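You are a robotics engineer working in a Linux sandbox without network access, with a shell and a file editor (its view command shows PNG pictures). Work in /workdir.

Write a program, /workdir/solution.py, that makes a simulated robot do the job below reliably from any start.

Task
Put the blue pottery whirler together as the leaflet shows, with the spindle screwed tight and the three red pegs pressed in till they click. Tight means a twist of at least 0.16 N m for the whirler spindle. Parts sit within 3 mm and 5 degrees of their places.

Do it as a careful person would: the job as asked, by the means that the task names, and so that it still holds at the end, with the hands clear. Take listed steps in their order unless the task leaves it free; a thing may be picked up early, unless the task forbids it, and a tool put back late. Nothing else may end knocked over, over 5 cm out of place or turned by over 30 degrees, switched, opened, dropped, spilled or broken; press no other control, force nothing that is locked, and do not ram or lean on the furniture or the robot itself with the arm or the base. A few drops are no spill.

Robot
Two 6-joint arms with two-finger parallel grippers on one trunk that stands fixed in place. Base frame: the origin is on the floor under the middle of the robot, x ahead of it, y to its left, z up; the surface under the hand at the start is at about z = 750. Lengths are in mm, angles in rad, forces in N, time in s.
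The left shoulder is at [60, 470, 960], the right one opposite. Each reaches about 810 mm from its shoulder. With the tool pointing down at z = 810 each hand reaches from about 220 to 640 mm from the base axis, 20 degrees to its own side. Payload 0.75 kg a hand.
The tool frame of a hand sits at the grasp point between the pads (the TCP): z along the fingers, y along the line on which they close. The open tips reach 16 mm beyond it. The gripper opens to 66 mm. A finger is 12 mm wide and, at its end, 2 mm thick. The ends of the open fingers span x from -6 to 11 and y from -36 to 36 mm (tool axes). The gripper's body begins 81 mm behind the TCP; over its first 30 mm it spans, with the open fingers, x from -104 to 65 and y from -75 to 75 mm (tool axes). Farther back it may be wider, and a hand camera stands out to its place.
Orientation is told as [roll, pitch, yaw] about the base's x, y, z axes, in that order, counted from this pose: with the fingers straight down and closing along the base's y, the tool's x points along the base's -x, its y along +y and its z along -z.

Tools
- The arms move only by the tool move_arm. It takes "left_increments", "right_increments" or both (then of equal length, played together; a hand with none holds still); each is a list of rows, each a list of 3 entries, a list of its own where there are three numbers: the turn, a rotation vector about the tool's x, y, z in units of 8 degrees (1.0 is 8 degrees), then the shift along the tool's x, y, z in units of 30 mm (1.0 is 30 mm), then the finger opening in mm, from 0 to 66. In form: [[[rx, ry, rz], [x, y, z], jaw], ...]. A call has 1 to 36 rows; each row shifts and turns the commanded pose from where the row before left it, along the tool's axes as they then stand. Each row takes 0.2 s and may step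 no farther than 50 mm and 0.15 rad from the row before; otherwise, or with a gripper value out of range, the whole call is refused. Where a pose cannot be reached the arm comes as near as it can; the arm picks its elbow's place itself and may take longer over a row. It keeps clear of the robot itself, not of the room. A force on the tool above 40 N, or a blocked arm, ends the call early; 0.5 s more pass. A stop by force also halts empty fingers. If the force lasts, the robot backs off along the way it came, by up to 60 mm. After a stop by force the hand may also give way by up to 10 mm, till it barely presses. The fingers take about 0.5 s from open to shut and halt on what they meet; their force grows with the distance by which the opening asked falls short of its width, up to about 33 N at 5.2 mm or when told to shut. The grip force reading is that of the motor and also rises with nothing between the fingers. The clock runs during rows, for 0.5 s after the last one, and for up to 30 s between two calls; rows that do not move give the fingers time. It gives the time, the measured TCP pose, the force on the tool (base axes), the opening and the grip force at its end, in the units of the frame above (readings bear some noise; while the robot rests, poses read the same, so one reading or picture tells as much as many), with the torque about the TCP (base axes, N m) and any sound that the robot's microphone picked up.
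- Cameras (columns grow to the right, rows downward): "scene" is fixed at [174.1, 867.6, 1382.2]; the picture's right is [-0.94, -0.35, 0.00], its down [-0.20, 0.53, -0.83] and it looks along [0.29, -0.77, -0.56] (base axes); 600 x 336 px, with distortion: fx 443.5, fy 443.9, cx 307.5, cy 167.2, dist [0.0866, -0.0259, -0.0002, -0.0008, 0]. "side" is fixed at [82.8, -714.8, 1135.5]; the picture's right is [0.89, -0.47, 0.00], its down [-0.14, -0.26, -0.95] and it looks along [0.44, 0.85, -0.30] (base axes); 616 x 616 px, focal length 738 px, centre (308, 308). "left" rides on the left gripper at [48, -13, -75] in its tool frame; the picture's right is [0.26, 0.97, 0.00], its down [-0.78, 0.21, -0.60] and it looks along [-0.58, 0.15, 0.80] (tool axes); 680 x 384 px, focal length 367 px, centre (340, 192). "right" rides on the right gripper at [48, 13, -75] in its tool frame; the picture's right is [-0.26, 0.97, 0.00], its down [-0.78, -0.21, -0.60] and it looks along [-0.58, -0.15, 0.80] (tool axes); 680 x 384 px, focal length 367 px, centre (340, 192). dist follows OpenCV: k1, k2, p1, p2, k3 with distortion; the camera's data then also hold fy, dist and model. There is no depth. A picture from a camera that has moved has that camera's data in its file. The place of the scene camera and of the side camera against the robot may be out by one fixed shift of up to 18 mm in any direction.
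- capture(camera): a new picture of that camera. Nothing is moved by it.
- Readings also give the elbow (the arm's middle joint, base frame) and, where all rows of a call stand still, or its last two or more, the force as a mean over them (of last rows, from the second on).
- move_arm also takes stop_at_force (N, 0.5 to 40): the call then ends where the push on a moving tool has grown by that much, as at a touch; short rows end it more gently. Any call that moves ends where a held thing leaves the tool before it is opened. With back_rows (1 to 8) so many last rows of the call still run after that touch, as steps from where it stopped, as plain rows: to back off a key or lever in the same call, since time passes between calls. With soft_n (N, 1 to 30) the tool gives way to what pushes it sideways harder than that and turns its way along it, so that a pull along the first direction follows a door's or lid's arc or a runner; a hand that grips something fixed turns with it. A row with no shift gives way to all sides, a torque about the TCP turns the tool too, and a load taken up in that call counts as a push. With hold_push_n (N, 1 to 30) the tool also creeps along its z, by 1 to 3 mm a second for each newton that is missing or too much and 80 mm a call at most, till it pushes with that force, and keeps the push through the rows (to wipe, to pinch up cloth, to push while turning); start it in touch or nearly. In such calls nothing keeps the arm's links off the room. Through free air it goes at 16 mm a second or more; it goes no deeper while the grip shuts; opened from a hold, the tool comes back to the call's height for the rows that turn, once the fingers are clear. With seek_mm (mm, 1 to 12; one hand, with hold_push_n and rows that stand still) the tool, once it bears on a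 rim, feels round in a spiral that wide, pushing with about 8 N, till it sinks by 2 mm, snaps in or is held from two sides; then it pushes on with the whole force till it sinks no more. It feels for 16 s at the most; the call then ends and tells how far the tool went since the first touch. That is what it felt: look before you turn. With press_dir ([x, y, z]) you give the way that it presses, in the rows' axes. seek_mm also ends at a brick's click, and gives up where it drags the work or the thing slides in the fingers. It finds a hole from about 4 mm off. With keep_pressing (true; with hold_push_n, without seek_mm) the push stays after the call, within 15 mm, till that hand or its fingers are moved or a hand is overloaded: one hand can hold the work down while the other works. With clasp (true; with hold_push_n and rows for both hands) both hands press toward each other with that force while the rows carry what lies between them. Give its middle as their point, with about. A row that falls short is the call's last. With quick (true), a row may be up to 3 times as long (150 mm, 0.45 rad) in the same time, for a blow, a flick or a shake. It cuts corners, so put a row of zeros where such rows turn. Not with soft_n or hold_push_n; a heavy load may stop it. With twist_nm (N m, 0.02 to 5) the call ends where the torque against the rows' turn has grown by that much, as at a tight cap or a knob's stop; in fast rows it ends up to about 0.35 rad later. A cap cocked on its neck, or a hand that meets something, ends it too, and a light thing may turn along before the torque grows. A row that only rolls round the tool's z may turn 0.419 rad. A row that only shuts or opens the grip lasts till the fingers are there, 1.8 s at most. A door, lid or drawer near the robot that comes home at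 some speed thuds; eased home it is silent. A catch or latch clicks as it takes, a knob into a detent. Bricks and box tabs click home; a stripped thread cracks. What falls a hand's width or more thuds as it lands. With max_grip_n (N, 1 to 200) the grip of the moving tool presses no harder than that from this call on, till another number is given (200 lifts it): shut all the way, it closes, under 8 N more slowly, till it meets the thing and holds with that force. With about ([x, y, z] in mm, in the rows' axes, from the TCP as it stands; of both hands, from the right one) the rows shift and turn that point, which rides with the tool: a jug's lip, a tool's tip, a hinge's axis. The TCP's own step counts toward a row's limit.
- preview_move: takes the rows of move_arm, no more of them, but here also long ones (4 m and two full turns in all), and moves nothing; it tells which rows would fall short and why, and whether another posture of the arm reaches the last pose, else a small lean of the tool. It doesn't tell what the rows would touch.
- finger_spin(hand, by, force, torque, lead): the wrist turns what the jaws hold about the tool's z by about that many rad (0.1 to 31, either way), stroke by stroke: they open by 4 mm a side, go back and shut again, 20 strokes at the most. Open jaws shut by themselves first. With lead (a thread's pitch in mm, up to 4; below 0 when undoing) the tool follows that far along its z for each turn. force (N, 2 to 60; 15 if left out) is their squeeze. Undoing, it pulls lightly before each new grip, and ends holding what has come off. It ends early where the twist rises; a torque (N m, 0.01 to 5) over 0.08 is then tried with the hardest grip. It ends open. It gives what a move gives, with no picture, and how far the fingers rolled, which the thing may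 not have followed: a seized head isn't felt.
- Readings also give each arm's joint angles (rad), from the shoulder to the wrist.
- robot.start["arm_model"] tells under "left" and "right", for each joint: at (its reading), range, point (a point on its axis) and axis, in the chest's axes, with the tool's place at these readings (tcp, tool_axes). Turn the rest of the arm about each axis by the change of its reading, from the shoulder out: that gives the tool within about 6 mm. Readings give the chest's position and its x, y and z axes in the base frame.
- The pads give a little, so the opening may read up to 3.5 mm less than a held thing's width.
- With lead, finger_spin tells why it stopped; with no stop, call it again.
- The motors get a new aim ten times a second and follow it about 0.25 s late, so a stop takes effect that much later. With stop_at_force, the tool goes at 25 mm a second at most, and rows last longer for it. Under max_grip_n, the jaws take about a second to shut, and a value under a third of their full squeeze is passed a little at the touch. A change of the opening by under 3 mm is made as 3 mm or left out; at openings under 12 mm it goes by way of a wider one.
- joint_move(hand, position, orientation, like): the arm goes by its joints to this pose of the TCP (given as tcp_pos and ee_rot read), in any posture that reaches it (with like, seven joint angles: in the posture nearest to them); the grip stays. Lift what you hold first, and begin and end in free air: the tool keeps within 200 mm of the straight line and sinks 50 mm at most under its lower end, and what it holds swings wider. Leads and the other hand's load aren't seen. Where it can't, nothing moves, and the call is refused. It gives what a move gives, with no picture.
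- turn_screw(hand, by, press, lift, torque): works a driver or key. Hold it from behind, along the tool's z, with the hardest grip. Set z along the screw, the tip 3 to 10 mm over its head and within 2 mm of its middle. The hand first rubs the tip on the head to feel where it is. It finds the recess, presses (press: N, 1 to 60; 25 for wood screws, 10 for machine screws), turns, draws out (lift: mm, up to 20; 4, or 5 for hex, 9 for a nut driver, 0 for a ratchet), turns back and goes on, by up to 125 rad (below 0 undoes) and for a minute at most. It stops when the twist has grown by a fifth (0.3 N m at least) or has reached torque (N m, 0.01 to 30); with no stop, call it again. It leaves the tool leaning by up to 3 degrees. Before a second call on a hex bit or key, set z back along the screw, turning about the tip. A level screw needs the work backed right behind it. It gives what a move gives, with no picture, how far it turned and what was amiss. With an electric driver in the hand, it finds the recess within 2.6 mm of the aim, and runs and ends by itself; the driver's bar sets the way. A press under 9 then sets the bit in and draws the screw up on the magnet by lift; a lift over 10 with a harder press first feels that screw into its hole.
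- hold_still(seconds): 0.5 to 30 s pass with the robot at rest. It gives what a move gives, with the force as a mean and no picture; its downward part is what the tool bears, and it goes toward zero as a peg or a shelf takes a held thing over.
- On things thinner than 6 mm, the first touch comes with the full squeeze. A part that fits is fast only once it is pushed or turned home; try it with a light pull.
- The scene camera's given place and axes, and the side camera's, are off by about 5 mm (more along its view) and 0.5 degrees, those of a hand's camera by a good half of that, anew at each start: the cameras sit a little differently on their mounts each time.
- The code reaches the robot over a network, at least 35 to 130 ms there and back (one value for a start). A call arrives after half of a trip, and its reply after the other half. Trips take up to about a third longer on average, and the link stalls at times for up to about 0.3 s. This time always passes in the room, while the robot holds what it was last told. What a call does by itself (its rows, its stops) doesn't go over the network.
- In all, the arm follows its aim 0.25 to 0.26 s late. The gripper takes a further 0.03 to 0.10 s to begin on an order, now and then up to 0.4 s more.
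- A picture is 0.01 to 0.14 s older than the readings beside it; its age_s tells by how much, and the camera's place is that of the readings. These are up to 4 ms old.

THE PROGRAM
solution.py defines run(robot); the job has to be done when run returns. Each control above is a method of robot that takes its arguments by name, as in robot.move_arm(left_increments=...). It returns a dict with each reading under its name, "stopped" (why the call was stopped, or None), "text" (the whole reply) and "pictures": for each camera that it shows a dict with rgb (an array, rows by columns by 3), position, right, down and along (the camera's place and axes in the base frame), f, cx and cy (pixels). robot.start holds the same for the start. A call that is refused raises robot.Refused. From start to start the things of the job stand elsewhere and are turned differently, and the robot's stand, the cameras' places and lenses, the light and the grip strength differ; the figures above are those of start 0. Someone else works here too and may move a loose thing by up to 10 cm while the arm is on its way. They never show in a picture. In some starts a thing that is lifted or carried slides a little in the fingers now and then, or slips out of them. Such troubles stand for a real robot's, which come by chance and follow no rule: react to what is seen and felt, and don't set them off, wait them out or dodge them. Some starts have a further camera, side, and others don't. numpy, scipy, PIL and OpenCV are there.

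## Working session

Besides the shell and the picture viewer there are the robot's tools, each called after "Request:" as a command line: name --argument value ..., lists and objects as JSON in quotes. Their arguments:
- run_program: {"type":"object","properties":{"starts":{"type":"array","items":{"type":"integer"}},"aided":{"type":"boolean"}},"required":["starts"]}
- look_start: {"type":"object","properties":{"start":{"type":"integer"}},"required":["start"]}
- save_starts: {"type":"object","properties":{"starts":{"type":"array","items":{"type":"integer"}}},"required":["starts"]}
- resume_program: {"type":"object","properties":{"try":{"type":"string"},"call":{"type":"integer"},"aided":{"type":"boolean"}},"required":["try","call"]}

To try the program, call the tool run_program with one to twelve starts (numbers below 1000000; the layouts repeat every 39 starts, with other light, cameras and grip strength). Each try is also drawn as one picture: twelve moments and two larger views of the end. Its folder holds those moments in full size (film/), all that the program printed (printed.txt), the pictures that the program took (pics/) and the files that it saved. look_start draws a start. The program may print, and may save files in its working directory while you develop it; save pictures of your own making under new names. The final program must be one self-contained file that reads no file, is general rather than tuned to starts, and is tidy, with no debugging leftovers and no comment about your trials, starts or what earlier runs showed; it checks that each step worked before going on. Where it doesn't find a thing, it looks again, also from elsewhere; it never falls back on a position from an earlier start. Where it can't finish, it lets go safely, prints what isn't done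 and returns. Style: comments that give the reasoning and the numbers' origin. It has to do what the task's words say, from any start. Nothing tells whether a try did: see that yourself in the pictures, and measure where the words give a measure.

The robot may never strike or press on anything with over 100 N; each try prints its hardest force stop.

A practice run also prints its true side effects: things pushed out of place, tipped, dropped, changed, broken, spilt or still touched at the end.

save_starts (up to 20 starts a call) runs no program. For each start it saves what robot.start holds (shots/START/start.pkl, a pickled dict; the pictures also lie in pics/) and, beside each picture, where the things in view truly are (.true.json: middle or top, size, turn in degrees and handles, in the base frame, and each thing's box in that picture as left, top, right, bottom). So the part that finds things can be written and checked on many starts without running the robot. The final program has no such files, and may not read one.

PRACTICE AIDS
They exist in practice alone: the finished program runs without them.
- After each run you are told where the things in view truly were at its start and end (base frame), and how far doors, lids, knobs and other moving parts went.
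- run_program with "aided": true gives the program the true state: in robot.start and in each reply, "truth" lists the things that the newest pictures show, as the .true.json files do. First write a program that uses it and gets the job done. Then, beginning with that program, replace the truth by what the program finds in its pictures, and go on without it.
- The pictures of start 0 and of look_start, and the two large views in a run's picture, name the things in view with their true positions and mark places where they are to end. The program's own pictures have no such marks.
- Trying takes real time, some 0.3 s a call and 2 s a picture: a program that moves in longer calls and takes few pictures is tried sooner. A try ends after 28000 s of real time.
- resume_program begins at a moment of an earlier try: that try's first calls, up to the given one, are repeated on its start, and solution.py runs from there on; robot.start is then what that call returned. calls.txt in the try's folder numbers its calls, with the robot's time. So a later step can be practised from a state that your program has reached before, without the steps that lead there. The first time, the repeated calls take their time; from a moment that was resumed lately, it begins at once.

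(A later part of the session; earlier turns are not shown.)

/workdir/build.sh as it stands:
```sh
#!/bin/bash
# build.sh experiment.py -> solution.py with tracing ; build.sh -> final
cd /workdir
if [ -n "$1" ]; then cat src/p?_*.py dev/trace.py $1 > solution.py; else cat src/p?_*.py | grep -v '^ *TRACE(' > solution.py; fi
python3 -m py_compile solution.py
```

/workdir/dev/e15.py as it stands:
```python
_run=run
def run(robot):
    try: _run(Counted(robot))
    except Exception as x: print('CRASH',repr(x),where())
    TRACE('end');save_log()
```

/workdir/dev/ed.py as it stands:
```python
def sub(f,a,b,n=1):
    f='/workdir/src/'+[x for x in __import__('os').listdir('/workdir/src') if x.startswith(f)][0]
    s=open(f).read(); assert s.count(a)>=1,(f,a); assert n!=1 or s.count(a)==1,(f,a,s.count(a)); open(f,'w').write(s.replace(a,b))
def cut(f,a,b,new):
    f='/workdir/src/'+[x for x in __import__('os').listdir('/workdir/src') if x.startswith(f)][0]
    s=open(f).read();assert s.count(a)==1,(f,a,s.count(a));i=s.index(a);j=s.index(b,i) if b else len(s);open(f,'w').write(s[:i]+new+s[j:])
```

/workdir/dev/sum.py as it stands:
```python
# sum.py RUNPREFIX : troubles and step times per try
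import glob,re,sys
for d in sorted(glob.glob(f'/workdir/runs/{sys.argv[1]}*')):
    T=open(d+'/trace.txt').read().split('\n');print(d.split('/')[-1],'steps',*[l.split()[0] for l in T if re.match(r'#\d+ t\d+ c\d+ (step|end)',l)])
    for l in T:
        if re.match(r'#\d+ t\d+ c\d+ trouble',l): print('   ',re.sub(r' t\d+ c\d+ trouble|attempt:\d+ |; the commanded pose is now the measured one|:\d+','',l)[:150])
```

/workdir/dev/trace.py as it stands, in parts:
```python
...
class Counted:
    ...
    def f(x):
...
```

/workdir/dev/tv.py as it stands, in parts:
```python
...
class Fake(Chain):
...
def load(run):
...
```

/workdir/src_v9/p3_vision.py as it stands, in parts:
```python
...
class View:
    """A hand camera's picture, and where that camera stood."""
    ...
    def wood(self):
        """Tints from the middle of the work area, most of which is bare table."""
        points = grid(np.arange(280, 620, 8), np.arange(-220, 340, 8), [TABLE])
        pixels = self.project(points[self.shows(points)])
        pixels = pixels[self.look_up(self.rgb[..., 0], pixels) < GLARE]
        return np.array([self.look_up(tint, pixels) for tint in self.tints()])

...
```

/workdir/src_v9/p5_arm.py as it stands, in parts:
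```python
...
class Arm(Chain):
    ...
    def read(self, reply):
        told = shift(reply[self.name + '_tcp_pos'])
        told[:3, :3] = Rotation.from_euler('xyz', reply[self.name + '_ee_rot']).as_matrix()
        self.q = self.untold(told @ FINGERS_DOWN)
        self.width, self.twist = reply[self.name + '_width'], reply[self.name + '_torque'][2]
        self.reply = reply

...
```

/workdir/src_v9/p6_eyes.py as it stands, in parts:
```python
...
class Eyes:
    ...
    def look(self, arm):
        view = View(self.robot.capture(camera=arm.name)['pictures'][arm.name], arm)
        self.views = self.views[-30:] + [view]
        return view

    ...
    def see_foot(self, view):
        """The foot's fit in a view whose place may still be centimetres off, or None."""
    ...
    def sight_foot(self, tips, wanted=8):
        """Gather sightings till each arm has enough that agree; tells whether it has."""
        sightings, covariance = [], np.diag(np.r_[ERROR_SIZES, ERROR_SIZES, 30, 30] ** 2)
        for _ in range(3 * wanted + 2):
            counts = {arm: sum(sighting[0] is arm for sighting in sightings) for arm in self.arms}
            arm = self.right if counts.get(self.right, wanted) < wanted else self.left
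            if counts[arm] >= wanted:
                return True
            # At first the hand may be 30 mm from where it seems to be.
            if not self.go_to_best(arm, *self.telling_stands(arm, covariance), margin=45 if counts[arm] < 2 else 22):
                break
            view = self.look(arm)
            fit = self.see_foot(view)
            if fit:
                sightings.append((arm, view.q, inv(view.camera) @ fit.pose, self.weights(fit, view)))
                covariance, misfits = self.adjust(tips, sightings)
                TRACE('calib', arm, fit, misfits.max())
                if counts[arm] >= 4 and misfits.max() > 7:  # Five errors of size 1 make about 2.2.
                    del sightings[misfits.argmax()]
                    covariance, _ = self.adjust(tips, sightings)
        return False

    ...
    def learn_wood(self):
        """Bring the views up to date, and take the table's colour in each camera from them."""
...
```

Request:
run_program --starts '[410,411,412,413]'

```text
start 410: the program ran to its end; ended at 945 s after 456 calls; force stops 0; side effects: none; picture: runs/064_start410/film.png
truly, at the start (base frame, mm): bearing washer middle [334.0, -122.0, 779.0], turned 90.0 degrees; ball ring middle [409.0, -122.0, 780.0], turned 90.0 degrees; bearing washer middle [484.0, -122.0, 779.0], turned 90.0 degrees; spoked whirler head middle [446.0, 320.0, 770.0], turned -173.0 degrees; whirler spindle middle [300.0, 51.0, 763.0], turned -130.0 degrees; centring peg middle [341.0, 164.0, 758.0], turned -64.0 degrees; centring peg middle [559.0, 57.0, 758.0], turned 112.0 degrees; centring peg middle [550.0, -192.0, 758.0], turned -65.0 degrees; whirler parts board middle [424.0, -92.0, 765.0], turned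 -90.0 degrees; cast whirler foot middle [460.0, 115.0, 771.0], turned -90.0 degrees; leaflet middle [753.0, 54.0, 883.0], turned -93.0 degrees
truly, at the end (base frame, mm): bearing washer middle [460.0, 114.0, 826.0], turned 130.0 degrees; ball ring middle [460.0, 114.0, 819.0], turned -155.0 degrees; bearing washer middle [460.0, 114.0, 811.0], turned 40.0 degrees; spoked whirler head middle [460.0, 114.0, 850.0], turned -179.0 degrees; whirler spindle middle [460.0, 114.0, 821.0], turned 96.0 degrees; centring peg middle [411.0, 141.0, 880.0], turned 15.0 degrees; centring peg middle [507.0, 142.0, 880.0], turned -124.0 degrees; centring peg middle [460.0, 58.0, 880.0], turned -94.0 degrees
truly, parts that move: door lever turns from 0 (shut) to 40 (open) degrees: -0 at the start, -0 to -0 on the way, -0 at the end
Done: spindle screwed tight
Done: first washer
Done: ball ring
Done: second washer
Done: head
Done: first peg
Done: second peg
Done: third peg

start 411: the program ran to its end; ended at 986 s after 434 calls; force stops 0; side effects: none; picture: runs/064_start411/film.png
truly, at the start (base frame, mm): bearing washer middle [360.0, -215.0, 779.0], turned 90.0 degrees; ball ring middle [435.0, -215.0, 780.0], turned 90.0 degrees; bearing washer middle [510.0, -215.0, 779.0], turned 90.0 degrees; spoked whirler head middle [511.0, 205.0, 770.0], turned 156.0 degrees; whirler spindle middle [587.0, -276.0, 763.0], turned 68.0 degrees; centring peg middle [348.0, -66.0, 758.0], turned -11.0 degrees; centring peg middle [293.0, -221.0, 758.0], turned 69.0 degrees; centring peg middle [611.0, -194.0, 758.0], turned 64.0 degrees; cast whirler foot middle [460.0, 15.0, 771.0], turned -90.0 degrees; whirler parts board middle [450.0, -185.0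, 765.0], turned -90.0 degrees
truly, at the end (base frame, mm): bearing washer middle [395.0, 61.0, 826.0], turned -23.0 degrees; ball ring middle [395.0, 61.0, 819.0], turned -23.0 degrees; bearing washer middle [395.0, 61.0, 811.0], turned 104.0 degrees; spoked whirler head middle [396.0, 61.0, 850.0], turned -170.0 degrees; whirler spindle middle [395.0, 61.0, 821.0], turned 154.0 degrees; centring peg middle [343.0, 80.0, 880.0], turned 34.0 degrees; centring peg middle [439.0, 97.0, 880.0], turned -93.0 degrees; centring peg middle [405.0, 6.0, 880.0], turned -63.0 degrees
Done: spindle screwed tight
Done: first washer
Done: ball ring
Done: second washer
Done: head
Done: first peg
Done: second peg
Done: third peg

start 412: the program ran to its end; ended at 872 s after 391 calls; force stops 0; side effects: none; picture: runs/064_start412/film.png
truly, at the start (base frame, mm): bearing washer middle [360.0, -115.0, 779.0], turned 90.0 degrees; ball ring middle [435.0, -115.0, 780.0], turned 90.0 degrees; bearing washer middle [510.0, -115.0, 779.0], turned 90.0 degrees; spoked whirler head middle [347.0, 348.0, 770.0], turned 95.0 degrees; whirler spindle middle [597.0, 180.0, 763.0], turned -124.0 degrees; centring peg middle [375.0, -169.0, 758.0], turned -3.0 degrees; centring peg middle [477.0, 13.0, 758.0], turned -88.0 degrees; centring peg middle [582.0, 233.0, 758.0], turned -44.0 degrees; cast whirler foot middle [460.0, 115.0, 771.0], turned -90.0 degrees; whirler parts board middle [450.0, -85.0, 765.0], turned -90.0 degrees
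truly, at the end (base frame, mm): bearing washer middle [458.0, 117.0, 811.0], turned 102.0 degrees; ball ring middle [458.0, 117.0, 819.0], turned 12.0 degrees; bearing washer middle [458.0, 117.0, 826.0], turned 42.0 degrees; spoked whirler head middle [457.0, 117.0, 850.0], turned 53.0 degrees; whirler spindle middle [457.0, 117.0, 821.0], turned -72.0 degrees; centring peg middle [412.0, 151.0, 880.0], turned -88.0 degrees; centring peg middle [450.0, 62.0, 880.0], turned 72.0 degrees; centring peg middle [508.0, 139.0, 880.0], turned 59.0 degrees
Done: spindle screwed tight
Done: first washer
Done: ball ring
Done: second washer
Done: head
Done: first peg
Done: second peg
Done: third peg

start 413: the program ran to its end; ended at 1190 s after 510 calls; force stops 0; side effects: none; picture: runs/064_start413/film.png
truly, at the start (base frame, mm): bearing washer middle [348.0, -157.0, 779.0], turned 92.0 degrees; ball ring middle [423.0, -154.0, 780.0], turned 92.0 degrees; bearing washer middle [497.0, -152.0, 779.0], turned 92.0 degrees; spoked whirler head middle [351.0, 288.0, 770.0], turned -97.0 degrees; whirler spindle middle [599.0, 82.0, 763.0], turned 150.0 degrees; centring peg middle [604.0, -160.0, 758.0], turned -36.0 degrees; centring peg middle [539.0, 1.0, 758.0], turned 172.0 degrees; centring peg middle [324.0, 48.0, 758.0], turned -137.0 degrees; cast whirler foot middle [460.0, 115.0, 771.0], turned -90.0 degrees; whirler parts board middle [436.0, -124.0, 765.0], turned -88.0 degrees; leaflet middle [776.0, 37.0, 883.0], turned -93.0 degrees
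truly, at the end (base frame, mm): bearing washer middle [458.0, 117.0, 811.0], turned 25.0 degrees; ball ring middle [458.0, 118.0, 819.0], turned -153.0 degrees; bearing washer middle [458.0, 117.0, 826.0], turned -170.0 degrees; spoked whirler head middle [458.0, 117.0, 850.0], turned 66.0 degrees; whirler spindle middle [459.0, 117.0, 821.0], turned 82.0 degrees; centring peg middle [407.0, 140.0, 880.0], turned -159.0 degrees; centring peg middle [463.0, 62.0, 880.0], turned 144.0 degrees; centring peg middle [503.0, 150.0, 880.0], turned 99.0 degrees
Trouble: the spindle does not lie in the fingers as it should
Trouble: the spindle is not where it was
Done: spindle screwed tight
Done: first washer
Done: ball ring
Done: second washer
Done: head
Done: first peg
Done: second peg
Done: third peg
```

```bash
cd /workdir && python3 dev/sum.py 064; sed -n '/ things /,/^#15[0-9] /p' runs/064_start413/trace.txt | grep -v "search 0\.[3-6]" | cut -c1-250 | head -60
```

```text
064_start410 steps #48 #174 #208 #264 #295 #345 #381 #416 #452 #456
064_start411 steps #48 #197 #234 #268 #302 #327 #362 #395 #430 #434
064_start412 steps #47 #150 #180 #210 #238 #283 #318 #355 #387 #391
064_start413 steps #104 #240 #270 #306 #345 #409 #441 #473 #506 #510
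    #117 the spindle does not lie in the fingers as it should mount_spindle stand_spindle insert see_load
    #130 the spindle is not where it was mount_spindle stand_spindle fetch take grasp
#104 t307 c126 things <foot [465.15 114.35 750.  ] z[0. 0. 1.]> <leaflet [685.44  39.95 755.39] z[ 0.5  -0.02  0.87]> <head [355.97 286.93 750.  ] z[0. 0. 1.]> <peg [329.14  47.48 758.  ] z[0.73 0.68 0.  ]> <peg [ 607.93 -160.19  758.  ] z[-0.82  0.5
#104 t307 c126 step <<run_path>.Job object at 0x7ff4755aa660>
#104 t307 c135 plan <spindle [604.3   80.19 763.3 ] z[ 0.5   0.86 -0.14]> 5.75 left H(w35 jaw61 h-20 tilt-46 c2.8) P[0. 0. 0.]z[0. 0. 1.] None
#106 t339 c135 whirler <foot [465.15 114.35 750.  ] z[0. 0. 1.]> [foot [465.16 114.67 750.35] z[-0. -0.  1.] m0.89 v1.00 t0.98]
#108 t346 c136 before <spindle [604.3   80.19 763.3 ] z[ 0.5   0.86 -0.14]> [spindle [604.06  81.05 762.36] z[ 0.51  0.85 -0.16] m0.76 v1.00 t0.59]
#114 t352 c136 at [-1.32 -0.19 -0.14] [ 4.4 -2.4 -0.5]
#115 t354 c136 gripped 36.60 [-0.75 -0.2   0.6 ] [ 5.  -1.3  1.2]
#116 t355 c136 lifted 36.60 [16.  -7.7 -8. ] [ -0.62  18.2    9.74 -11.49   4.09   7.33]
#117 t355 c136 load <spindle [16.43  0.   -3.13] z[ 0.72  0.   -0.69]> P[16.43  0.   -3.14]z[ 0.72 -0.   -0.69] [spindle [589.07  85.7  798.75] z[-0.09  0.98 -0.17] m0.25 v0.82 t0.23]
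#117 t355 c136 trouble the spindle does not lie in the fingers as it should attempt:2404 mount_spindle:2268 stand_spindle:2166 insert:1963 see_load:1735
#122 t365 c138 lower [ 0.52 -0.19  6.59] [-5.1 -0.1  1.7] 36.60 left
#123 t366 c138 lower [ 0.58  0.01 -1.17] [-8.5  1.8  1.7] 36.60 left
#124 t369 c138 released [-0.81  0.46 -0.01]
#126 t371 c143 plan <spindle [492.58 240.78 765.3 ] z[ 0.5   0.86 -0.14]> 2.17 left H(w16 jaw32 h4 tilt-50 c0.0) P[0. 0. 0.]z[0. 0. 1.] None
#128 t385 c144 whirler <foot [465.16 114.67 750.35] z[0. 0. 1.]> [foot [465.   114.8  749.95] z[-0.01 -0.    1.  ] m0.90 v1.00 t0.93]
#130 t393 c144 before <spindle [492.58 240.78 765.3 ] z[ 0.5   0.86 -0.14]> [spindle [501.13 234.79 764.93] z[ 0.66  0.75 -0.06] m0.25 v1.00 t0.75]
#130 t393 c144 trouble the spindle is not where it was attempt:2404 mount_spindle:2268 stand_spindle:2165 fetch:1949 take:1699 grasp:1675
#138 t415 c148 search 0.79 [spindle [500.11 232.4  763.28] z[ 0.9   0.42 -0.13] m0.76 v1.00 t0.94] 2 True [spindle [500.86 232.34 763.01] z[ 0.88  0.47 -0.08] m0.77 v1.00 t0.97]
#138 t415 c149 search 0.80 [spindle [500.11 232.4  763.28] z[ 0.9   0.42 -0.13] m0.76 v1.00 t0.94] 2 True [spindle [500.86 232.34 763.01] z[ 0.88  0.47 -0.08] m0.77 v1.00 t0.97]
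#138 t415 c150 search 0.79 [spindle [500.11 232.4  763.28] z[ 0.9   0.42 -0.13] m0.76 v1.00 t0.94] 2 True [spindle [500.86 232.34 763.01] z[ 0.88  0.47 -0.08] m0.77 v1.00 t0.97]
#138 t415 c155 plan <spindle [500.11 232.4  763.3 ] z[ 0.9   0.42 -0.14]> 2.97 left H(w16 jaw32 h4 tilt66 c0.0) P[0. 0. 0.]z[0. 0. 1.] None
#140 t428 c155 whirler <foot [465.   114.8  749.95] z[0. 0. 1.]> [foot [464.89 113.83 750.11] z[-0. -0.  1.] m0.75 v0.86 t0.89]
#142 t433 c156 before <spindle [500.11 232.4  763.3 ] z[ 0.9   0.42 -0.14]> [spindle [499.45 232.62 761.44] z[ 0.9   0.42 -0.14] m0.85 v0.86 t0.55]
#148 t439 c156 at [ 0.04 -0.26 -1.35] [-4.8  1.1  1.3]
#149 t441 c156 gripped 15.30 [-0.08 -0.21 -1.22] [ 7.9 -1.3  1.4]
#150 t442 c156 lifted 15.30 [11.1 -3.2 -5.8] [ 3.26 20.89 10.42 -4.75 -1.7   3.4 ]
```

```bash
cd /workdir && sed -n '1,/ things /p' runs/064_start413/trace.txt | cut -c1-235 | grep -v "search 0\.[3-5]" | head -90
```

```text
#5 t10 c6 calib right [foot [458.93 110.68 748.89] z[ 0.05 -0.01  1.  ] m0.94 v0.87 t0.97] 0.07
#8 t20 c7 calib right [foot [474.14 106.03 749.2 ] z[0.01 0.   1.  ] m0.92 v1.00 t0.94] 0.27
#10 t26 c9 calib right [foot [471.79 107.5  749.87] z[0.   0.01 1.  ] m0.86 v0.97 t0.87] 2.17
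#12 t34 c11 calib right [foot [475.51 109.57 749.85] z[0. 0. 1.] m0.90 v1.00 t0.85] 2.48
#15 t45 c12 calib right [foot [473.73 108.38 749.67] z[ 0. -0.  1.] m0.91 v0.97 t0.78] 2.69
#17 t49 c13 calib right [foot [472.9  110.19 749.48] z[0. 0. 1.] m0.88 v1.00 t0.78] 2.79
#19 t56 c15 calib right [foot [475.18 109.57 748.98] z[ 0. -0.  1.] m0.87 v1.00 t0.74] 3.55
#21 t62 c16 calib right [foot [474.79 107.07 750.34] z[-0. -0.  1.] m0.91 v0.94 t0.98] 3.65
#24 t72 c18 calib left [foot [460.06 120.98 751.48] z[ 0.01 -0.02  1.  ] m0.91 v0.79 t0.77] 3.65
#26 t79 c19 calib left [foot [470.   112.44 752.74] z[-0.02  0.    1.  ] m0.90 v0.97 t0.75] 3.65
#35 t102 c22 calib left [foot [462.09 114.67 749.46] z[ 0. -0.  1.] m0.81 v0.95 t0.60] 3.65
#64 t153 c34 calib right [foot [458.63 107.83 744.85] z[ 0.05 -0.02  1.  ] m0.84 v0.89 t0.98] 0.07
#66 t161 c35 calib right [foot [471.3  108.5  749.54] z[0.01 0.   1.  ] m0.93 v1.00 t0.97] 1.32
#68 t167 c36 calib right [foot [473.5  105.12 750.31] z[-0. -0.  1.] m0.90 v1.00 t0.81] 1.41
#70 t175 c37 calib right [foot [472.79 108.21 749.08] z[0.   0.01 1.  ] m0.86 v1.00 t0.82] 2.66
#72 t183 c39 calib right [foot [473.04 108.86 750.45] z[-0.  0.  1.] m0.84 v0.96 t0.78] 2.77
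#74 t189 c40 calib right [foot [473.77 108.5  750.3 ] z[-0.    0.01  1.  ] m0.81 v0.88 t0.83] 2.51
#76 t196 c42 calib right [foot [473.61 108.39 750.4 ] z[ 0. -0.  1.] m0.91 v1.00 t0.83] 2.66
#78 t200 c43 calib right [foot [473.84 108.78 748.77] z[-0.  0.  1.] m0.80 v1.00 t0.98] 2.55
#81 t212 c45 calib left [foot [459.78 121.46 750.84] z[ 0.01 -0.02  1.  ] m0.91 v0.95 t0.98] 2.55
#84 t224 c47 calib left [foot [470.66 113.32 753.16] z[-0.02 -0.    1.  ] m0.88 v0.97 t0.98] 2.55
#86 t232 c48 calib left [foot [462.71 113.3  750.34] z[ 0.01 -0.    1.  ] m0.86 v0.94 t0.82] 2.55
#88 t239 c50 calib left [foot [465.96 114.7  749.54] z[0. 0. 1.] m0.88 v1.00 t0.80] 2.64
#90 t248 c52 calib left [foot [465.38 114.39 750.21] z[-0. -0.  1.] m0.91 v0.85 t0.98] 2.70
#92 t256 c54 calib left [foot [465.94 114.62 749.85] z[ 0. -0.  1.] m0.86 v0.94 t0.79] 2.55
#94 t263 c55 calib left [foot [465.3  114.47 750.02] z[-0. -0.  1.] m0.91 v0.89 t0.88] 2.56
#96 t270 c57 calib left [foot [464.76 114.31 750.05] z[-0.  0.  1.] m0.91 v1.00 t0.98] 2.62
#96 t270 c67 leaflet [sheet [685.44  39.95 755.39] z[ 0.5  -0.02  0.87] m0.93 v0.18 t0.69]
#104 t307 c74 search 0.85 [head [355.97 286.93 749.65] z[ 0. -0.  1.] m0.81 v1.00 t0.88] 3 True [head [356.32 287.09 748.39] z[-0.01 -0.    1.  ] m0.86 v1.00 t0.66]
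#104 t307 c77 search 0.86 [head [355.97 286.93 749.65] z[ 0. -0.  1.] m0.81 v1.00 t0.88] 3 True [head [356.32 287.09 748.39] z[-0.01 -0.    1.  ] m0.86 v1.00 t0.66]
#104 t307 c79 search 0.87 [head [355.97 286.93 749.65] z[ 0. -0.  1.] m0.81 v1.00 t0.88] 3 True [head [356.32 287.09 748.39] z[-0.01 -0.    1.  ] m0.86 v1.00 t0.66]
#104 t307 c84 search 0.86 [peg [329.14  47.48 757.06] z[0.73 0.68 0.01] m0.89 v0.85 t0.93] 3 True [peg [328.73  48.32 756.96] z[0.74 0.68 0.01] m0.77 v0.76 t0.83]
#104 t307 c84 search 0.87 [peg [ 607.93 -160.19  758.25] z[-0.82  0.57  0.01] m0.86 v1.00 t0.77] 3 True [peg [ 608.73 -159.81  757.8 ] z[-0.81  0.59  0.01] m0.90 v1.00 t0.77]
#104 t307 c85 search 0.84 [peg [543.85  -0.61 757.12] z[ 0.99 -0.15 -0.01] m0.86 v0.96 t0.79] 3 True [peg [544.27   0.54 756.89] z[ 0.99 -0.14 -0.  ] m0.80 v1.00 t0.77]
#104 t307 c85 search 0.70 [peg [552.76  -2.04 756.63] z[-0.99  0.14  0.01] m0.69 v1.00 t0.73] 3 True [peg [553.2   -0.61 756.5 ] z[-0.99  0.14  0.01] m0.66 v1.00 t0.74]
#104 t307 c85 search 0.67 [peg [336.33  54.3  757.82] z[-0.73 -0.68  0.  ] m0.44 v0.86 t0.92] 3 True [peg [336.33  54.27 757.46] z[-0.73 -0.68  0.  ] m0.51 v1.00 t0.86]
#104 t307 c86 search 0.71 [peg [ 599.72 -153.64  760.61] z[ 0.8  -0.6  -0.01] m0.57 v1.00 t0.68] 3 True [peg [ 600.32 -153.86  760.19] z[ 0.81 -0.59 -0.01] m0.73 v1.00 t0.67]
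#104 t307 c86 search 0.79 [peg [551.94  -2.02 757.03] z[-0.99  0.15  0.01] m0.77 v1.00 t0.71] 3 True [peg [552.99  -0.62 756.88] z[-0.99  0.14  0.01] m0.66 v1.00 t0.74]
#104 t307 c86 search 0.84 [peg [543.86  -0.61 757.11] z[ 0.99 -0.15 -0.01] m0.85 v0.96 t0.80] 3 True [peg [544.28   0.54 756.88] z[ 0.99 -0.14 -0.  ] m0.80 v1.00 t0.78]
#104 t307 c89 search 0.93 [washer [ 352.6  -157.33  775.88] z[-0. -0.  1.] m0.84 v1.00 t0.96] 3 True [washer [ 352.46 -157.03  775.89] z[-0.  0.  1.] m0.84 v1.00 t0.98]
#104 t307 c89 search 0.86 [washer [ 502.36 -151.88  775.6 ] z[-0. -0.  1.] m0.82 v0.89 t0.96] 3 True [washer [ 502.45 -151.72  775.6 ] z[-0.  0.  1.] m0.79 v1.00 t0.98]
#104 t307 c93 search 0.94 [ball ring [ 427.18 -154.94  775.6 ] z[ 0. -0.  1.] m0.83 v0.96 t0.99] 3 True [ball ring [ 427.52 -154.67  775.52] z[ 0. -0.  1.] m0.92 v1.00 t0.98]
#104 t307 c93 search 0.69 [ball ring [ 423.57 -142.26  776.04] z[ 0. -0.  1.] m0.45 v0.98 t0.98] 3 True [ball ring [ 423.83 -142.19  776.04] z[ 0. -0.  1.] m0.43 v0.98 t0.98]
#104 t307 c93 search 0.67 [ball ring [ 502.15 -151.92  775.51] z[-0.  0.  1.] m0.78 v0.89 t0.07] 3 True [ball ring [ 502.08 -151.6   775.59] z[-0.  0.  1.] m0.84 v1.00 t0.03]
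#104 t307 c120 search 0.77 [spindle [604.3   80.19 762.37] z[ 0.5   0.86 -0.14] m0.71 v1.00 t0.79] 3 True [spindle [604.    81.77 761.87] z[ 0.48  0.87 -0.13] m0.88 v0.96 t0.85]
#104 t307 c126 board 0.66 [board [ 441.28 -124.38  749.8 ] z[-0. -0.  1.] m0.88 v0.71 t1.00]
#104 t307 c126 things <foot [465.15 114.35 750.  ] z[0. 0. 1.]> <leaflet [685.44  39.95 755.39] z[ 0.5  -0.02  0.87]> <head [355.97 286.93 750.  ] z[0. 0. 1.]> <peg [329.14  47.48 758.  ] z[0.73 0.68 0.  ]> <peg [ 607.93 -160.19  758. 
```

```bash
cd /workdir && python3 - <<'EOF'
import cv2,numpy as np,glob,pickle
d='runs/064_start413/looks/'
ns=sorted(int(f.split('/')[-1][:-4]) for f in glob.glob(d+'*.png'))
ns=[n for n in ns if 22<n<66]
print(ns)
for n in ns+[81,84]:
    p=pickle.load(open(d+f'{n}.pkl','rb'));print(n,p['arm'],np.round(p['wood'],2),np.round(p['err'][:9]*np.r_[[57.3]*6,1,1,1],1))
a=[cv2.putText(cv2.resize(cv2.imread(d+f'{n}.png'),(340,192)),str(n),(5,20),0,.7,(0,255,255),2) for n in ns[:20]]
a+=[a[0]*0]*(20-len(a))
cv2.imwrite('pics/v413.png',np.vstack([np.hstack(a[i:i+4]) for i in range(0,20,4)]))
EOF
```

```text
[24, 26, 29, 31, 33, 35, 37, 39, 41, 43, 45, 47, 49, 51, 53, 55, 57, 59, 60, 61, 64]
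24 left [0.08 0.01] [ 0.   0.   0.   0.   0.   0.   2.4 -1.3 -2.6]
26 left [0.08 0.01] [-0.   0.1 -0.3  0.  -1.1  0.3  2.4 -1.3 -2.6]
29 left [0.08 0.01] [-0.  -0.1  0.4  0.1 -1.6  0.5  2.3 -1.4 -2.7]
31 left [0.08 0.01] [-0.  -0.1  0.4  0.1 -1.6  0.5  2.3 -1.4 -2.7]
33 left [0.08 0.01] [-0.  -0.1  0.4  0.1 -1.6  0.5  2.3 -1.4 -2.7]
35 left [0.08 0.01] [-0.  -0.1  0.4  0.1 -1.6  0.5  2.3 -1.4 -2.7]
37 left [0.08 0.01] [-0.1 -0.1  0.3  0.2 -1.8  0.3  2.2 -1.7 -2.8]
39 left [0.08 0.01] [-0.1 -0.1  0.3  0.2 -1.8  0.3  2.2 -1.7 -2.8]
41 left [0.08 0.01] [-0.1 -0.1  0.3  0.2 -1.8  0.3  2.2 -1.7 -2.8]
43 left [0.08 0.01] [-0.1 -0.1  0.3  0.2 -1.8  0.3  2.2 -1.7 -2.8]
45 left [0.08 0.01] [-0.1 -0.1  0.3  0.2 -1.8  0.3  2.2 -1.7 -2.8]
47 left [0.08 0.01] [-0.1 -0.1  0.3  0.2 -1.8  0.3  2.2 -1.7 -2.8]
49 left [0.08 0.01] [-0.1 -0.1  0.3  0.2 -1.8  0.3  2.2 -1.7 -2.8]
51 left [0.08 0.01] [-0.1 -0.1  0.3  0.2 -1.8  0.3  2.2 -1.7 -2.8]
53 left [0.08 0.01] [-0.1 -0.1  0.3  0.2 -1.8  0.3  2.2 -1.7 -2.8]
55 left [0.08 0.01] [-0.1 -0.1  0.3  0.2 -1.8  0.3  2.2 -1.7 -2.8]
57 left [0.08 0.01] [-0.1 -0.1  0.3  0.2 -1.8  0.3  2.2 -1.7 -2.8]
59 left [0.08 0.01] [-0.1 -0.1  0.3  0.2 -1.8  0.3  2.2 -1.7 -2.8]
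60 left [0.08 0.01] [-0.1 -0.1  0.3  0.2 -1.8  0.3  2.2 -1.7 -2.8]
61 right [0.39 0.11] [ 0.9 -0.4  0.1 -2.8 -1.1 -1.2  0.2  2.9 -0.5]
64 right [0.4  0.11] [ 0.   0.   0.   0.   0.   0.   0.2  2.9 -0.5]
81 left [0.35 0.11] [ 0.   0.   0.   0.   0.   0.   2.4 -1.3 -2.6]
84 left [0.35 0.11] [-0.   0.1 -0.3  0.3 -0.9 -0.2  2.4 -1.3 -2.6]
```

View /workdir/pics/v413.png

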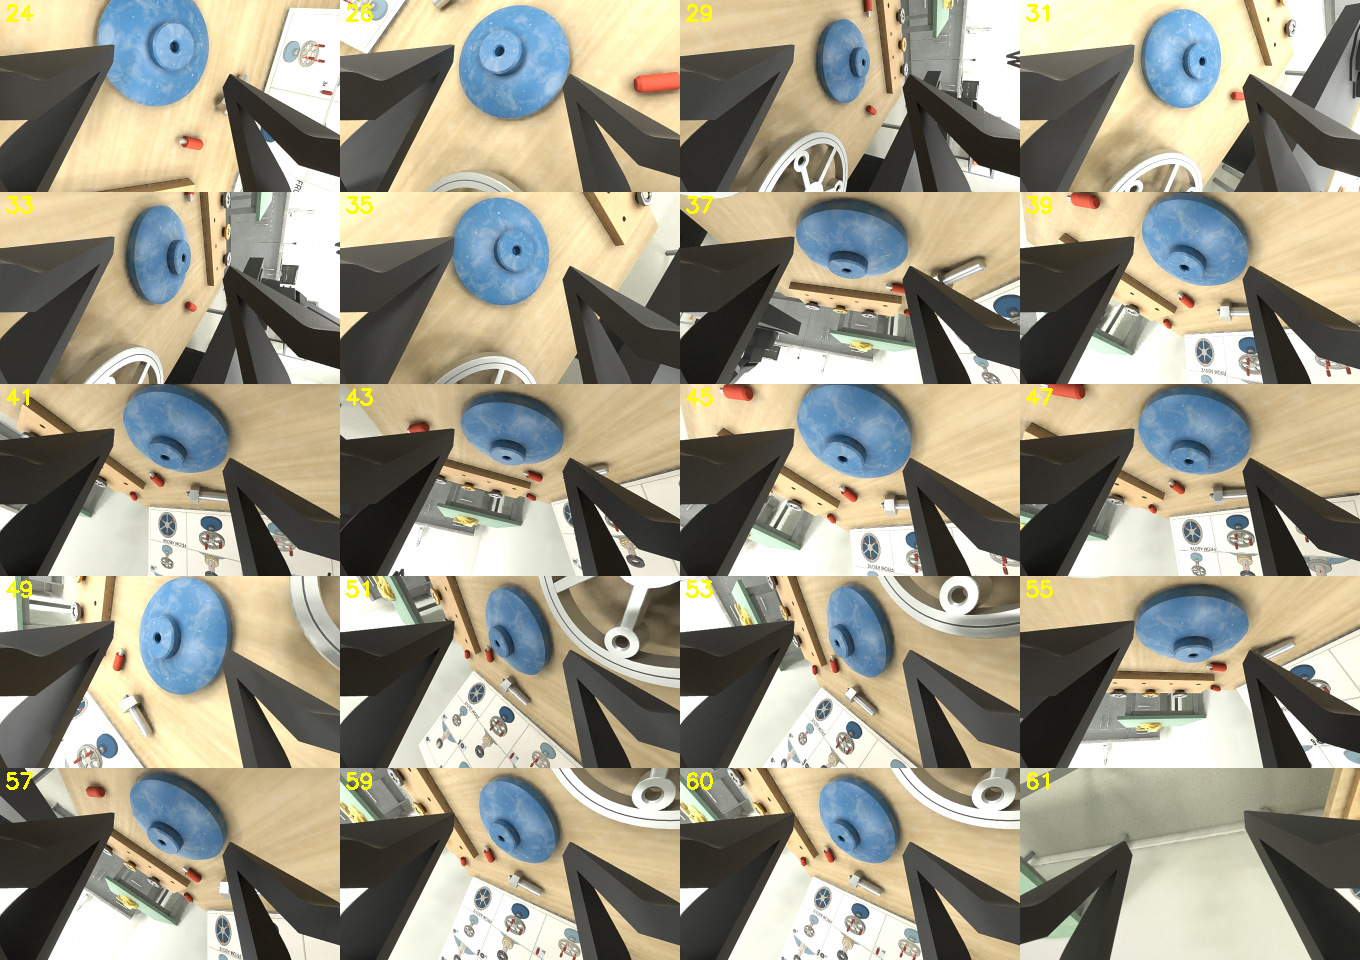

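View /workdir/runs/064_start413/pics/000_left.png

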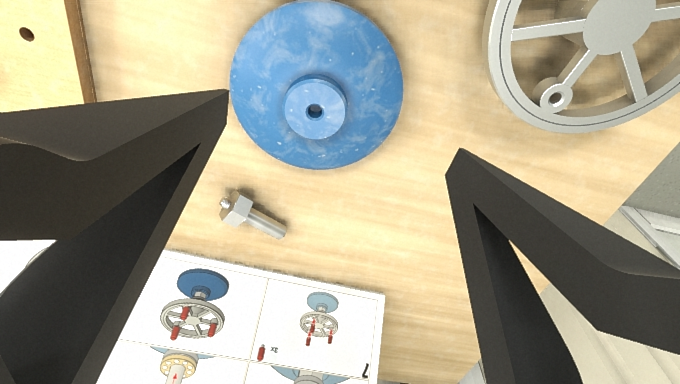

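```bash
cd /workdir && cat dev/tv.py | head -30; ls shots | wc -l; cat > dev/wood1.py <<'EOF'
exec(open('/workdir/dev/tv.py').read())
import glob
R=[]
for f in sorted(glob.glob('/workdir/shots/*/start.pkl')):
    s=pickle.load(open(f,'rb'))
    for name in ('left','right'):
        a=Fake(name);a.width=66.;a.load=None
        v=View(s['pictures'][name],a);t=v.wood();w=t[:,t[0]>0.18]
        R.append((f.split('/')[-2],name,t.shape[1],np.median(t,1) if t.shape[1] else [0,0],w.shape[1],np.median(w,1) if w.shape[1] else [0,0]))
A=np.array([[r[2],*r[3],r[4],*r[5]] for r in R])
for r in R:
    if abs(r[3][0]-r[5][0])>.06 or r[5][0]<.3 or r[5][0]>.56: print(r[0],r[1],r[2],np.round(r[3],2),r[4],np.round(r[5],2))
print(np.percentile(A,[0,1,5,50,95,99,100],axis=0).round(2))
EOF
OMP_NUM_THREADS=1 timeout 500 python3 dev/wood1.py
```

```text
# offline helpers: load library, posed views of run 004
import glob,pickle,time,json,sys
exec(''.join(open(f).read() for f in sorted(glob.glob('/workdir/src/p?_*.py'))))
np.set_printoptions(precision=2,suppress=True,linewidth=220)
class Fake(Chain):
    width=66.;load=None
    def __init__(s,n): Chain.__init__(s,n);s.name=n
def draw(view,items,scale=1):
    im=view.rgb[...,::-1].copy();im[view.free==0]=im[view.free==0]//2+[60,0,0]
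    im=cv2.resize(im,None,fx=scale,fy=scale,interpolation=cv2.INTER_CUBIC)
    for shape,pose,txt in items:
        uv=(view.project(carry(pose,shape.seen(pose,view.eye)[0]))+.5)*scale-.5
        for u in np.clip(uv,-99,9999): cv2.circle(im,(int(u[0]*4),int(u[1]*4)),2,(0,255,0),-1,cv2.LINE_AA,2)
        c=np.clip(uv.mean(0),-99,9999);cv2.putText(im,txt,(int(c[0])-20,int(c[1])-15),0,0.45,(255,0,255),1)
    return im
def sheet(ims,cols,out='/tmp/a.png',scale=1):
    ims=list(ims)
    while len(ims)%cols: ims.append(ims[0]*0)
    cv2.imwrite(out,cv2.resize(np.vstack([np.hstack(ims[i:i+cols]) for i in range(0,len(ims),cols)]),None,fx=scale,fy=scale,interpolation=cv2.INTER_AREA))
def run_pics(run,hands=('left','right')):
    out=[]
    for f in sorted(glob.glob(f'/workdir/runs/{run}/pics/*.json')):
        h=f[:-5].split('_')[-1]
        if h in hands:
            p=json.load(open(f));p=p.get('camera',p) if 'position' not in p else p
            p={k:np.array(v) if isinstance(v,list) else v for k,v in p.items()};p['rgb']=cv2.imread(f[:-4]+'png')[...,::-1].copy();p['file']=f
            out.append((h,p))
    return out
def load(run):
    d=pickle.load(open(f'/workdir/runs/{run}/views.pkl','rb'));A={}
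139
1 right 146 [0.56 0.25] 140 [0.57 0.25]
12 left 1534 [0.29 0.08] 1187 [0.3  0.08]
13 left 975 [0.62 0.27] 791 [0.63 0.27]
17 left 1630 [0.27 0.08] 1218 [0.27 0.08]
208 right 1024 [0. 0.] 7 [0.2 0.1]
21 left 1624 [0.27 0.06] 1302 [0.28 0.06]
21 right 114 [0.25 0.04] 105 [0.26 0.05]
26 left 1641 [0.28 0.1 ] 1245 [0.29 0.1 ]
26 right 198 [0.28 0.09] 160 [0.28 0.09]
27 right 1223 [0.2  0.05] 613 [0.43 0.13]
300 right 1135 [ 0.02 -0.03] 547 [0.29 0.07]
305 left 1633 [0.23 0.03] 1202 [0.24 0.03]
309 right 1084 [0.13 0.03] 524 [0.4  0.13]
310 right 1017 [0.28 0.06] 859 [0.29 0.07]
311 right 198 [0.1  0.03] 97 [0.39 0.13]
312 right 1476 [0.24 0.06] 1208 [0.26 0.06]
322 right 584 [0.13 0.02] 273 [0.38 0.12]
324 right 1015 [0.27 0.07] 735 [0.3  0.08]
325 left 966 [0.29 0.06] 728 [0.3  0.07]
329 left 1112 [0.28 0.07] 778 [0.3  0.08]
330 left 2065 [0.29 0.09] 1695 [0.29 0.09]
339 right 1105 [0.1  0.02] 530 [0.33 0.12]
348 right 1287 [0.4  0.13] 699 [0.48 0.16]
349 left 2044 [0.26 0.07] 1666 [0.27 0.07]
349 right 641 [0.6  0.25] 621 [0.6  0.25]
350 right 253 [-0.39 -0.23] 70 [0.33 0.09]
353 left 2074 [ 0.12 -0.04] 176 [0.25 0.02]
36 right 1212 [0.13 0.04] 596 [0.31 0.09]
364 right 1037 [0.27 0.09] 900 [0.28 0.09]
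367 left 865 [0.65 0.32] 612 [0.68 0.33]
368 left 1142 [0.29 0.06] 810 [0.3  0.07]
37 left 1640 [0.29 0.06] 1264 [0.3  0.07]
372 left 1636 [0.28 0.06] 1345 [0.28 0.06]
378 right 1433 [0.16 0.06] 708 [0.4  0.14]
385 right 713 [0.09 0.02] 222 [0.35 0.14]
387 right 1288 [0.32 0.1 ] 674 [0.39 0.13]
389 right 290 [0.33 0.14] 207 [0.52 0.18]
4 left 1139 [0.27 0.09] 791 [0.28 0.09]
5 left 1983 [0.24 0.07] 1576 [0.25 0.07]
5 right 368 [0.27 0.08] 338 [0.28 0.09]
7 right 1109 [0.55 0.19] 994 [0.56 0.2 ]
[[  63.     -0.39   -0.23    7.      0.2     0.02]
 [ 119.39    0.07   -0.01   90.79    0.25    0.06]
 [ 178.55    0.24    0.06  132.1     0.29    0.07]
 [1136.      0.37    0.12  877.      0.39    0.13]
 [2041.45    0.5     0.18 1667.5     0.52    0.19]
 [2074.69    0.57    0.25 1747.75    0.57    0.25]
 [2095.      0.65    0.32 1784.      0.68    0.33]]
```

```bash
cd /workdir && python3 - <<'EOF'
exec(open('/workdir/dev/ed.py').read())
sub('p6','''            view = self.look(arm)
            fit = self.see_foot(view)
            if fit:
''','''            view = self.look(arm)
            self.learn_wood()  # The first picture may have shown little of the table, or that in glare.
            fit = self.see_foot(view)
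            if fit:
''')
EOF
./build.sh dev/e15.py
```

```text
(no output)
```

Request:
run_program --starts '[414,415,416,417]'

```text
start 414: the program ran to its end; ended at 864 s after 420 calls; force stops 0; side effects: none; picture: runs/065_start414/film.png
truly, at the start (base frame, mm): bearing washer middle [346.0, -84.0, 779.0], turned 82.0 degrees; ball ring middle [421.0, -94.0, 780.0], turned 82.0 degrees; bearing washer middle [495.0, -105.0, 779.0], turned 82.0 degrees; spoked whirler head middle [423.0, 320.0, 770.0], turned -126.0 degrees; whirler spindle middle [659.0, -173.0, 763.0], turned 152.0 degrees; centring peg middle [566.0, 134.0, 758.0], turned 178.0 degrees; centring peg middle [299.0, 171.0, 758.0], turned -162.0 degrees; centring peg middle [446.0, -160.0, 758.0], turned 3.0 degrees; cast whirler foot middle [460.0, 115.0, 771.0], turned -90.0 degrees; whirler parts board middle [440.0, -67.0, 765.0], turned -98.0 degrees; leaflet middle [750.0, 163.0, 883.0], turned -88.0 degrees
truly, at the end (base frame, mm): bearing washer middle [461.0, 115.0, 811.0], turned 102.0 degrees; ball ring middle [461.0, 115.0, 819.0], turned 10.0 degrees; bearing washer middle [461.0, 115.0, 826.0], turned 32.0 degrees; spoked whirler head middle [460.0, 116.0, 850.0], turned 78.0 degrees; whirler spindle middle [460.0, 115.0, 821.0], turned -78.0 degrees; centring peg middle [478.0, 63.0, 880.0], turned 50.0 degrees; centring peg middle [497.0, 158.0, 880.0], turned 47.0 degrees; centring peg middle [406.0, 127.0, 880.0], turned -121.0 degrees
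Done: spindle screwed tight
Done: first washer
Done: ball ring
Done: second washer
Done: head
Done: first peg
Done: second peg
Done: third peg

start 415: the program ran to its end; ended at 917 s after 457 calls; force stops 0; side effects: none; picture: runs/065_start415/film.png
truly, at the start (base frame, mm): bearing washer middle [360.0, -115.0, 779.0], turned 90.0 degrees; ball ring middle [435.0, -115.0, 780.0], turned 90.0 degrees; bearing washer middle [510.0, -115.0, 779.0], turned 90.0 degrees; spoked whirler head middle [487.0, 296.0, 770.0], turned -1.0 degrees; whirler spindle middle [630.0, -115.0, 763.0], turned -142.0 degrees; centring peg middle [277.0, 7.0, 758.0], turned 74.0 degrees; centring peg middle [579.0, 16.0, 758.0], turned 17.0 degrees; centring peg middle [287.0, -127.0, 758.0], turned -141.0 degrees; cast whirler foot middle [460.0, 115.0, 771.0], turned -90.0 degrees; whirler parts board middle [450.0, -85.0, 765.0], turned -90.0 degrees; leaflet middle [775.0, 183.0, 883.0], turned -92.0 degrees
truly, at the end (base frame, mm): bearing washer middle [458.0, 117.0, 826.0], turned 109.0 degrees; ball ring middle [457.0, 118.0, 819.0], turned -166.0 degrees; bearing washer middle [458.0, 118.0, 811.0], turned 55.0 degrees; spoked whirler head middle [457.0, 117.0, 850.0], turned -55.0 degrees; whirler spindle middle [458.0, 117.0, 821.0], turned 77.0 degrees; centring peg middle [407.0, 140.0, 880.0], turned -147.0 degrees; centring peg middle [503.0, 149.0, 880.0], turned -118.0 degrees; centring peg middle [462.0, 61.0, 880.0], turned -67.0 degrees
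Trouble: the spindle does not lie in the fingers as it should
Trouble: the spindle is not where it was
Done: spindle screwed tight
Done: first washer
Done: ball ring
Done: second washer
Done: head
Done: first peg
Done: second peg
Done: third peg

start 416: the program ran to its end; ended at 966 s after 466 calls; force stops 0; side effects: none; picture: runs/065_start416/film.png
truly, at the start (base frame, mm): bearing washer middle [326.0, -274.0, 779.0], turned 88.0 degrees; ball ring middle [401.0, -276.0, 780.0], turned 88.0 degrees; bearing washer middle [476.0, -279.0, 779.0], turned 88.0 degrees; spoked whirler head middle [459.0, 155.0, 770.0], turned -101.0 degrees; whirler spindle middle [487.0, -147.0, 763.0], turned -44.0 degrees; centring peg middle [288.0, -135.0, 758.0], turned 69.0 degrees; centring peg middle [275.0, 42.0, 758.0], turned -58.0 degrees; centring peg middle [548.0, -1.0, 758.0], turned -54.0 degrees; cast whirler foot middle [410.0, -35.0, 771.0], turned -90.0 degrees; whirler parts board middle [417.0, -247.0, 765.0], turned -92.0 degrees; leaflet middle [718.0, -42.0, 883.0], turned -88.0 degrees
truly, at the end (base frame, mm): bearing washer middle [330.0, 12.0, 811.0], turned 131.0 degrees; ball ring middle [330.0, 11.0, 819.0], turned -114.0 degrees; bearing washer middle [330.0, 12.0, 826.0], turned -49.0 degrees; spoked whirler head middle [330.0, 12.0, 850.0], turned -90.0 degrees; whirler spindle middle [330.0, 12.0, 821.0], turned 157.0 degrees; centring peg middle [302.0, -36.0, 880.0], turned -43.0 degrees; centring peg middle [385.0, 11.0, 880.0], turned -149.0 degrees; centring peg middle [302.0, 60.0, 880.0], turned 42.0 degrees; whirler parts board middle [414.0, -248.0, 765.0], turned -92.0 degrees
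Trouble: stopped in row 4 (right hand): the held thing left the tool; the commanded pose is now the measured one
Done: spindle screwed tight
Done: first washer
Done: ball ring
Trouble: stopped in row 1 (right hand): the held thing left the tool; the commanded pose is now the measured one
Done: second washer
Done: head
Done: first peg
Done: second peg
Trouble: the peg is not between the fingers
Done: third peg

start 417: the program ran to its end; ended at 915 s after 430 calls; force stops 0; side effects: none; picture: runs/065_start417/film.png
truly, at the start (base frame, mm): bearing washer middle [360.0, -15.0, 779.0], turned 90.0 degrees; ball ring middle [435.0, -15.0, 780.0], turned 90.0 degrees; bearing washer middle [510.0, -15.0, 779.0], turned 90.0 degrees; spoked whirler head middle [518.0, 413.0, 770.0], turned 158.0 degrees; whirler spindle middle [512.0, -86.0, 763.0], turned 158.0 degrees; centring peg middle [363.0, 102.0, 758.0], turned -1.0 degrees; centring peg middle [607.0, 143.0, 758.0], turned 129.0 degrees; centring peg middle [326.0, 264.0, 758.0], turned 25.0 degrees; whirler parts board middle [450.0, 15.0, 765.0], turned -90.0 degrees; cast whirler foot middle [460.0, 215.0, 771.0], turned -90.0 degrees
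truly, at the end (base frame, mm): bearing washer middle [459.0, 215.0, 811.0], turned 109.0 degrees; ball ring middle [459.0, 215.0, 819.0], turned 109.0 degrees; bearing washer middle [459.0, 215.0, 826.0], turned -133.0 degrees; spoked whirler head middle [459.0, 215.0, 850.0], turned -152.0 degrees; whirler spindle middle [459.0, 215.0, 821.0], turned 49.0 degrees; centring peg middle [403.0, 217.0, 880.0], turned -122.0 degrees; centring peg middle [488.0, 262.0, 880.0], turned -143.0 degrees; centring peg middle [485.0, 166.0, 880.0], turned -142.0 degrees
Trouble: the spindle is not where it was
Trouble: the spindle is not where it was
Done: spindle screwed tight
Done: first washer
Done: ball ring
Done: second washer
Done: head
Done: first peg
Done: second peg
Done: third peg
```

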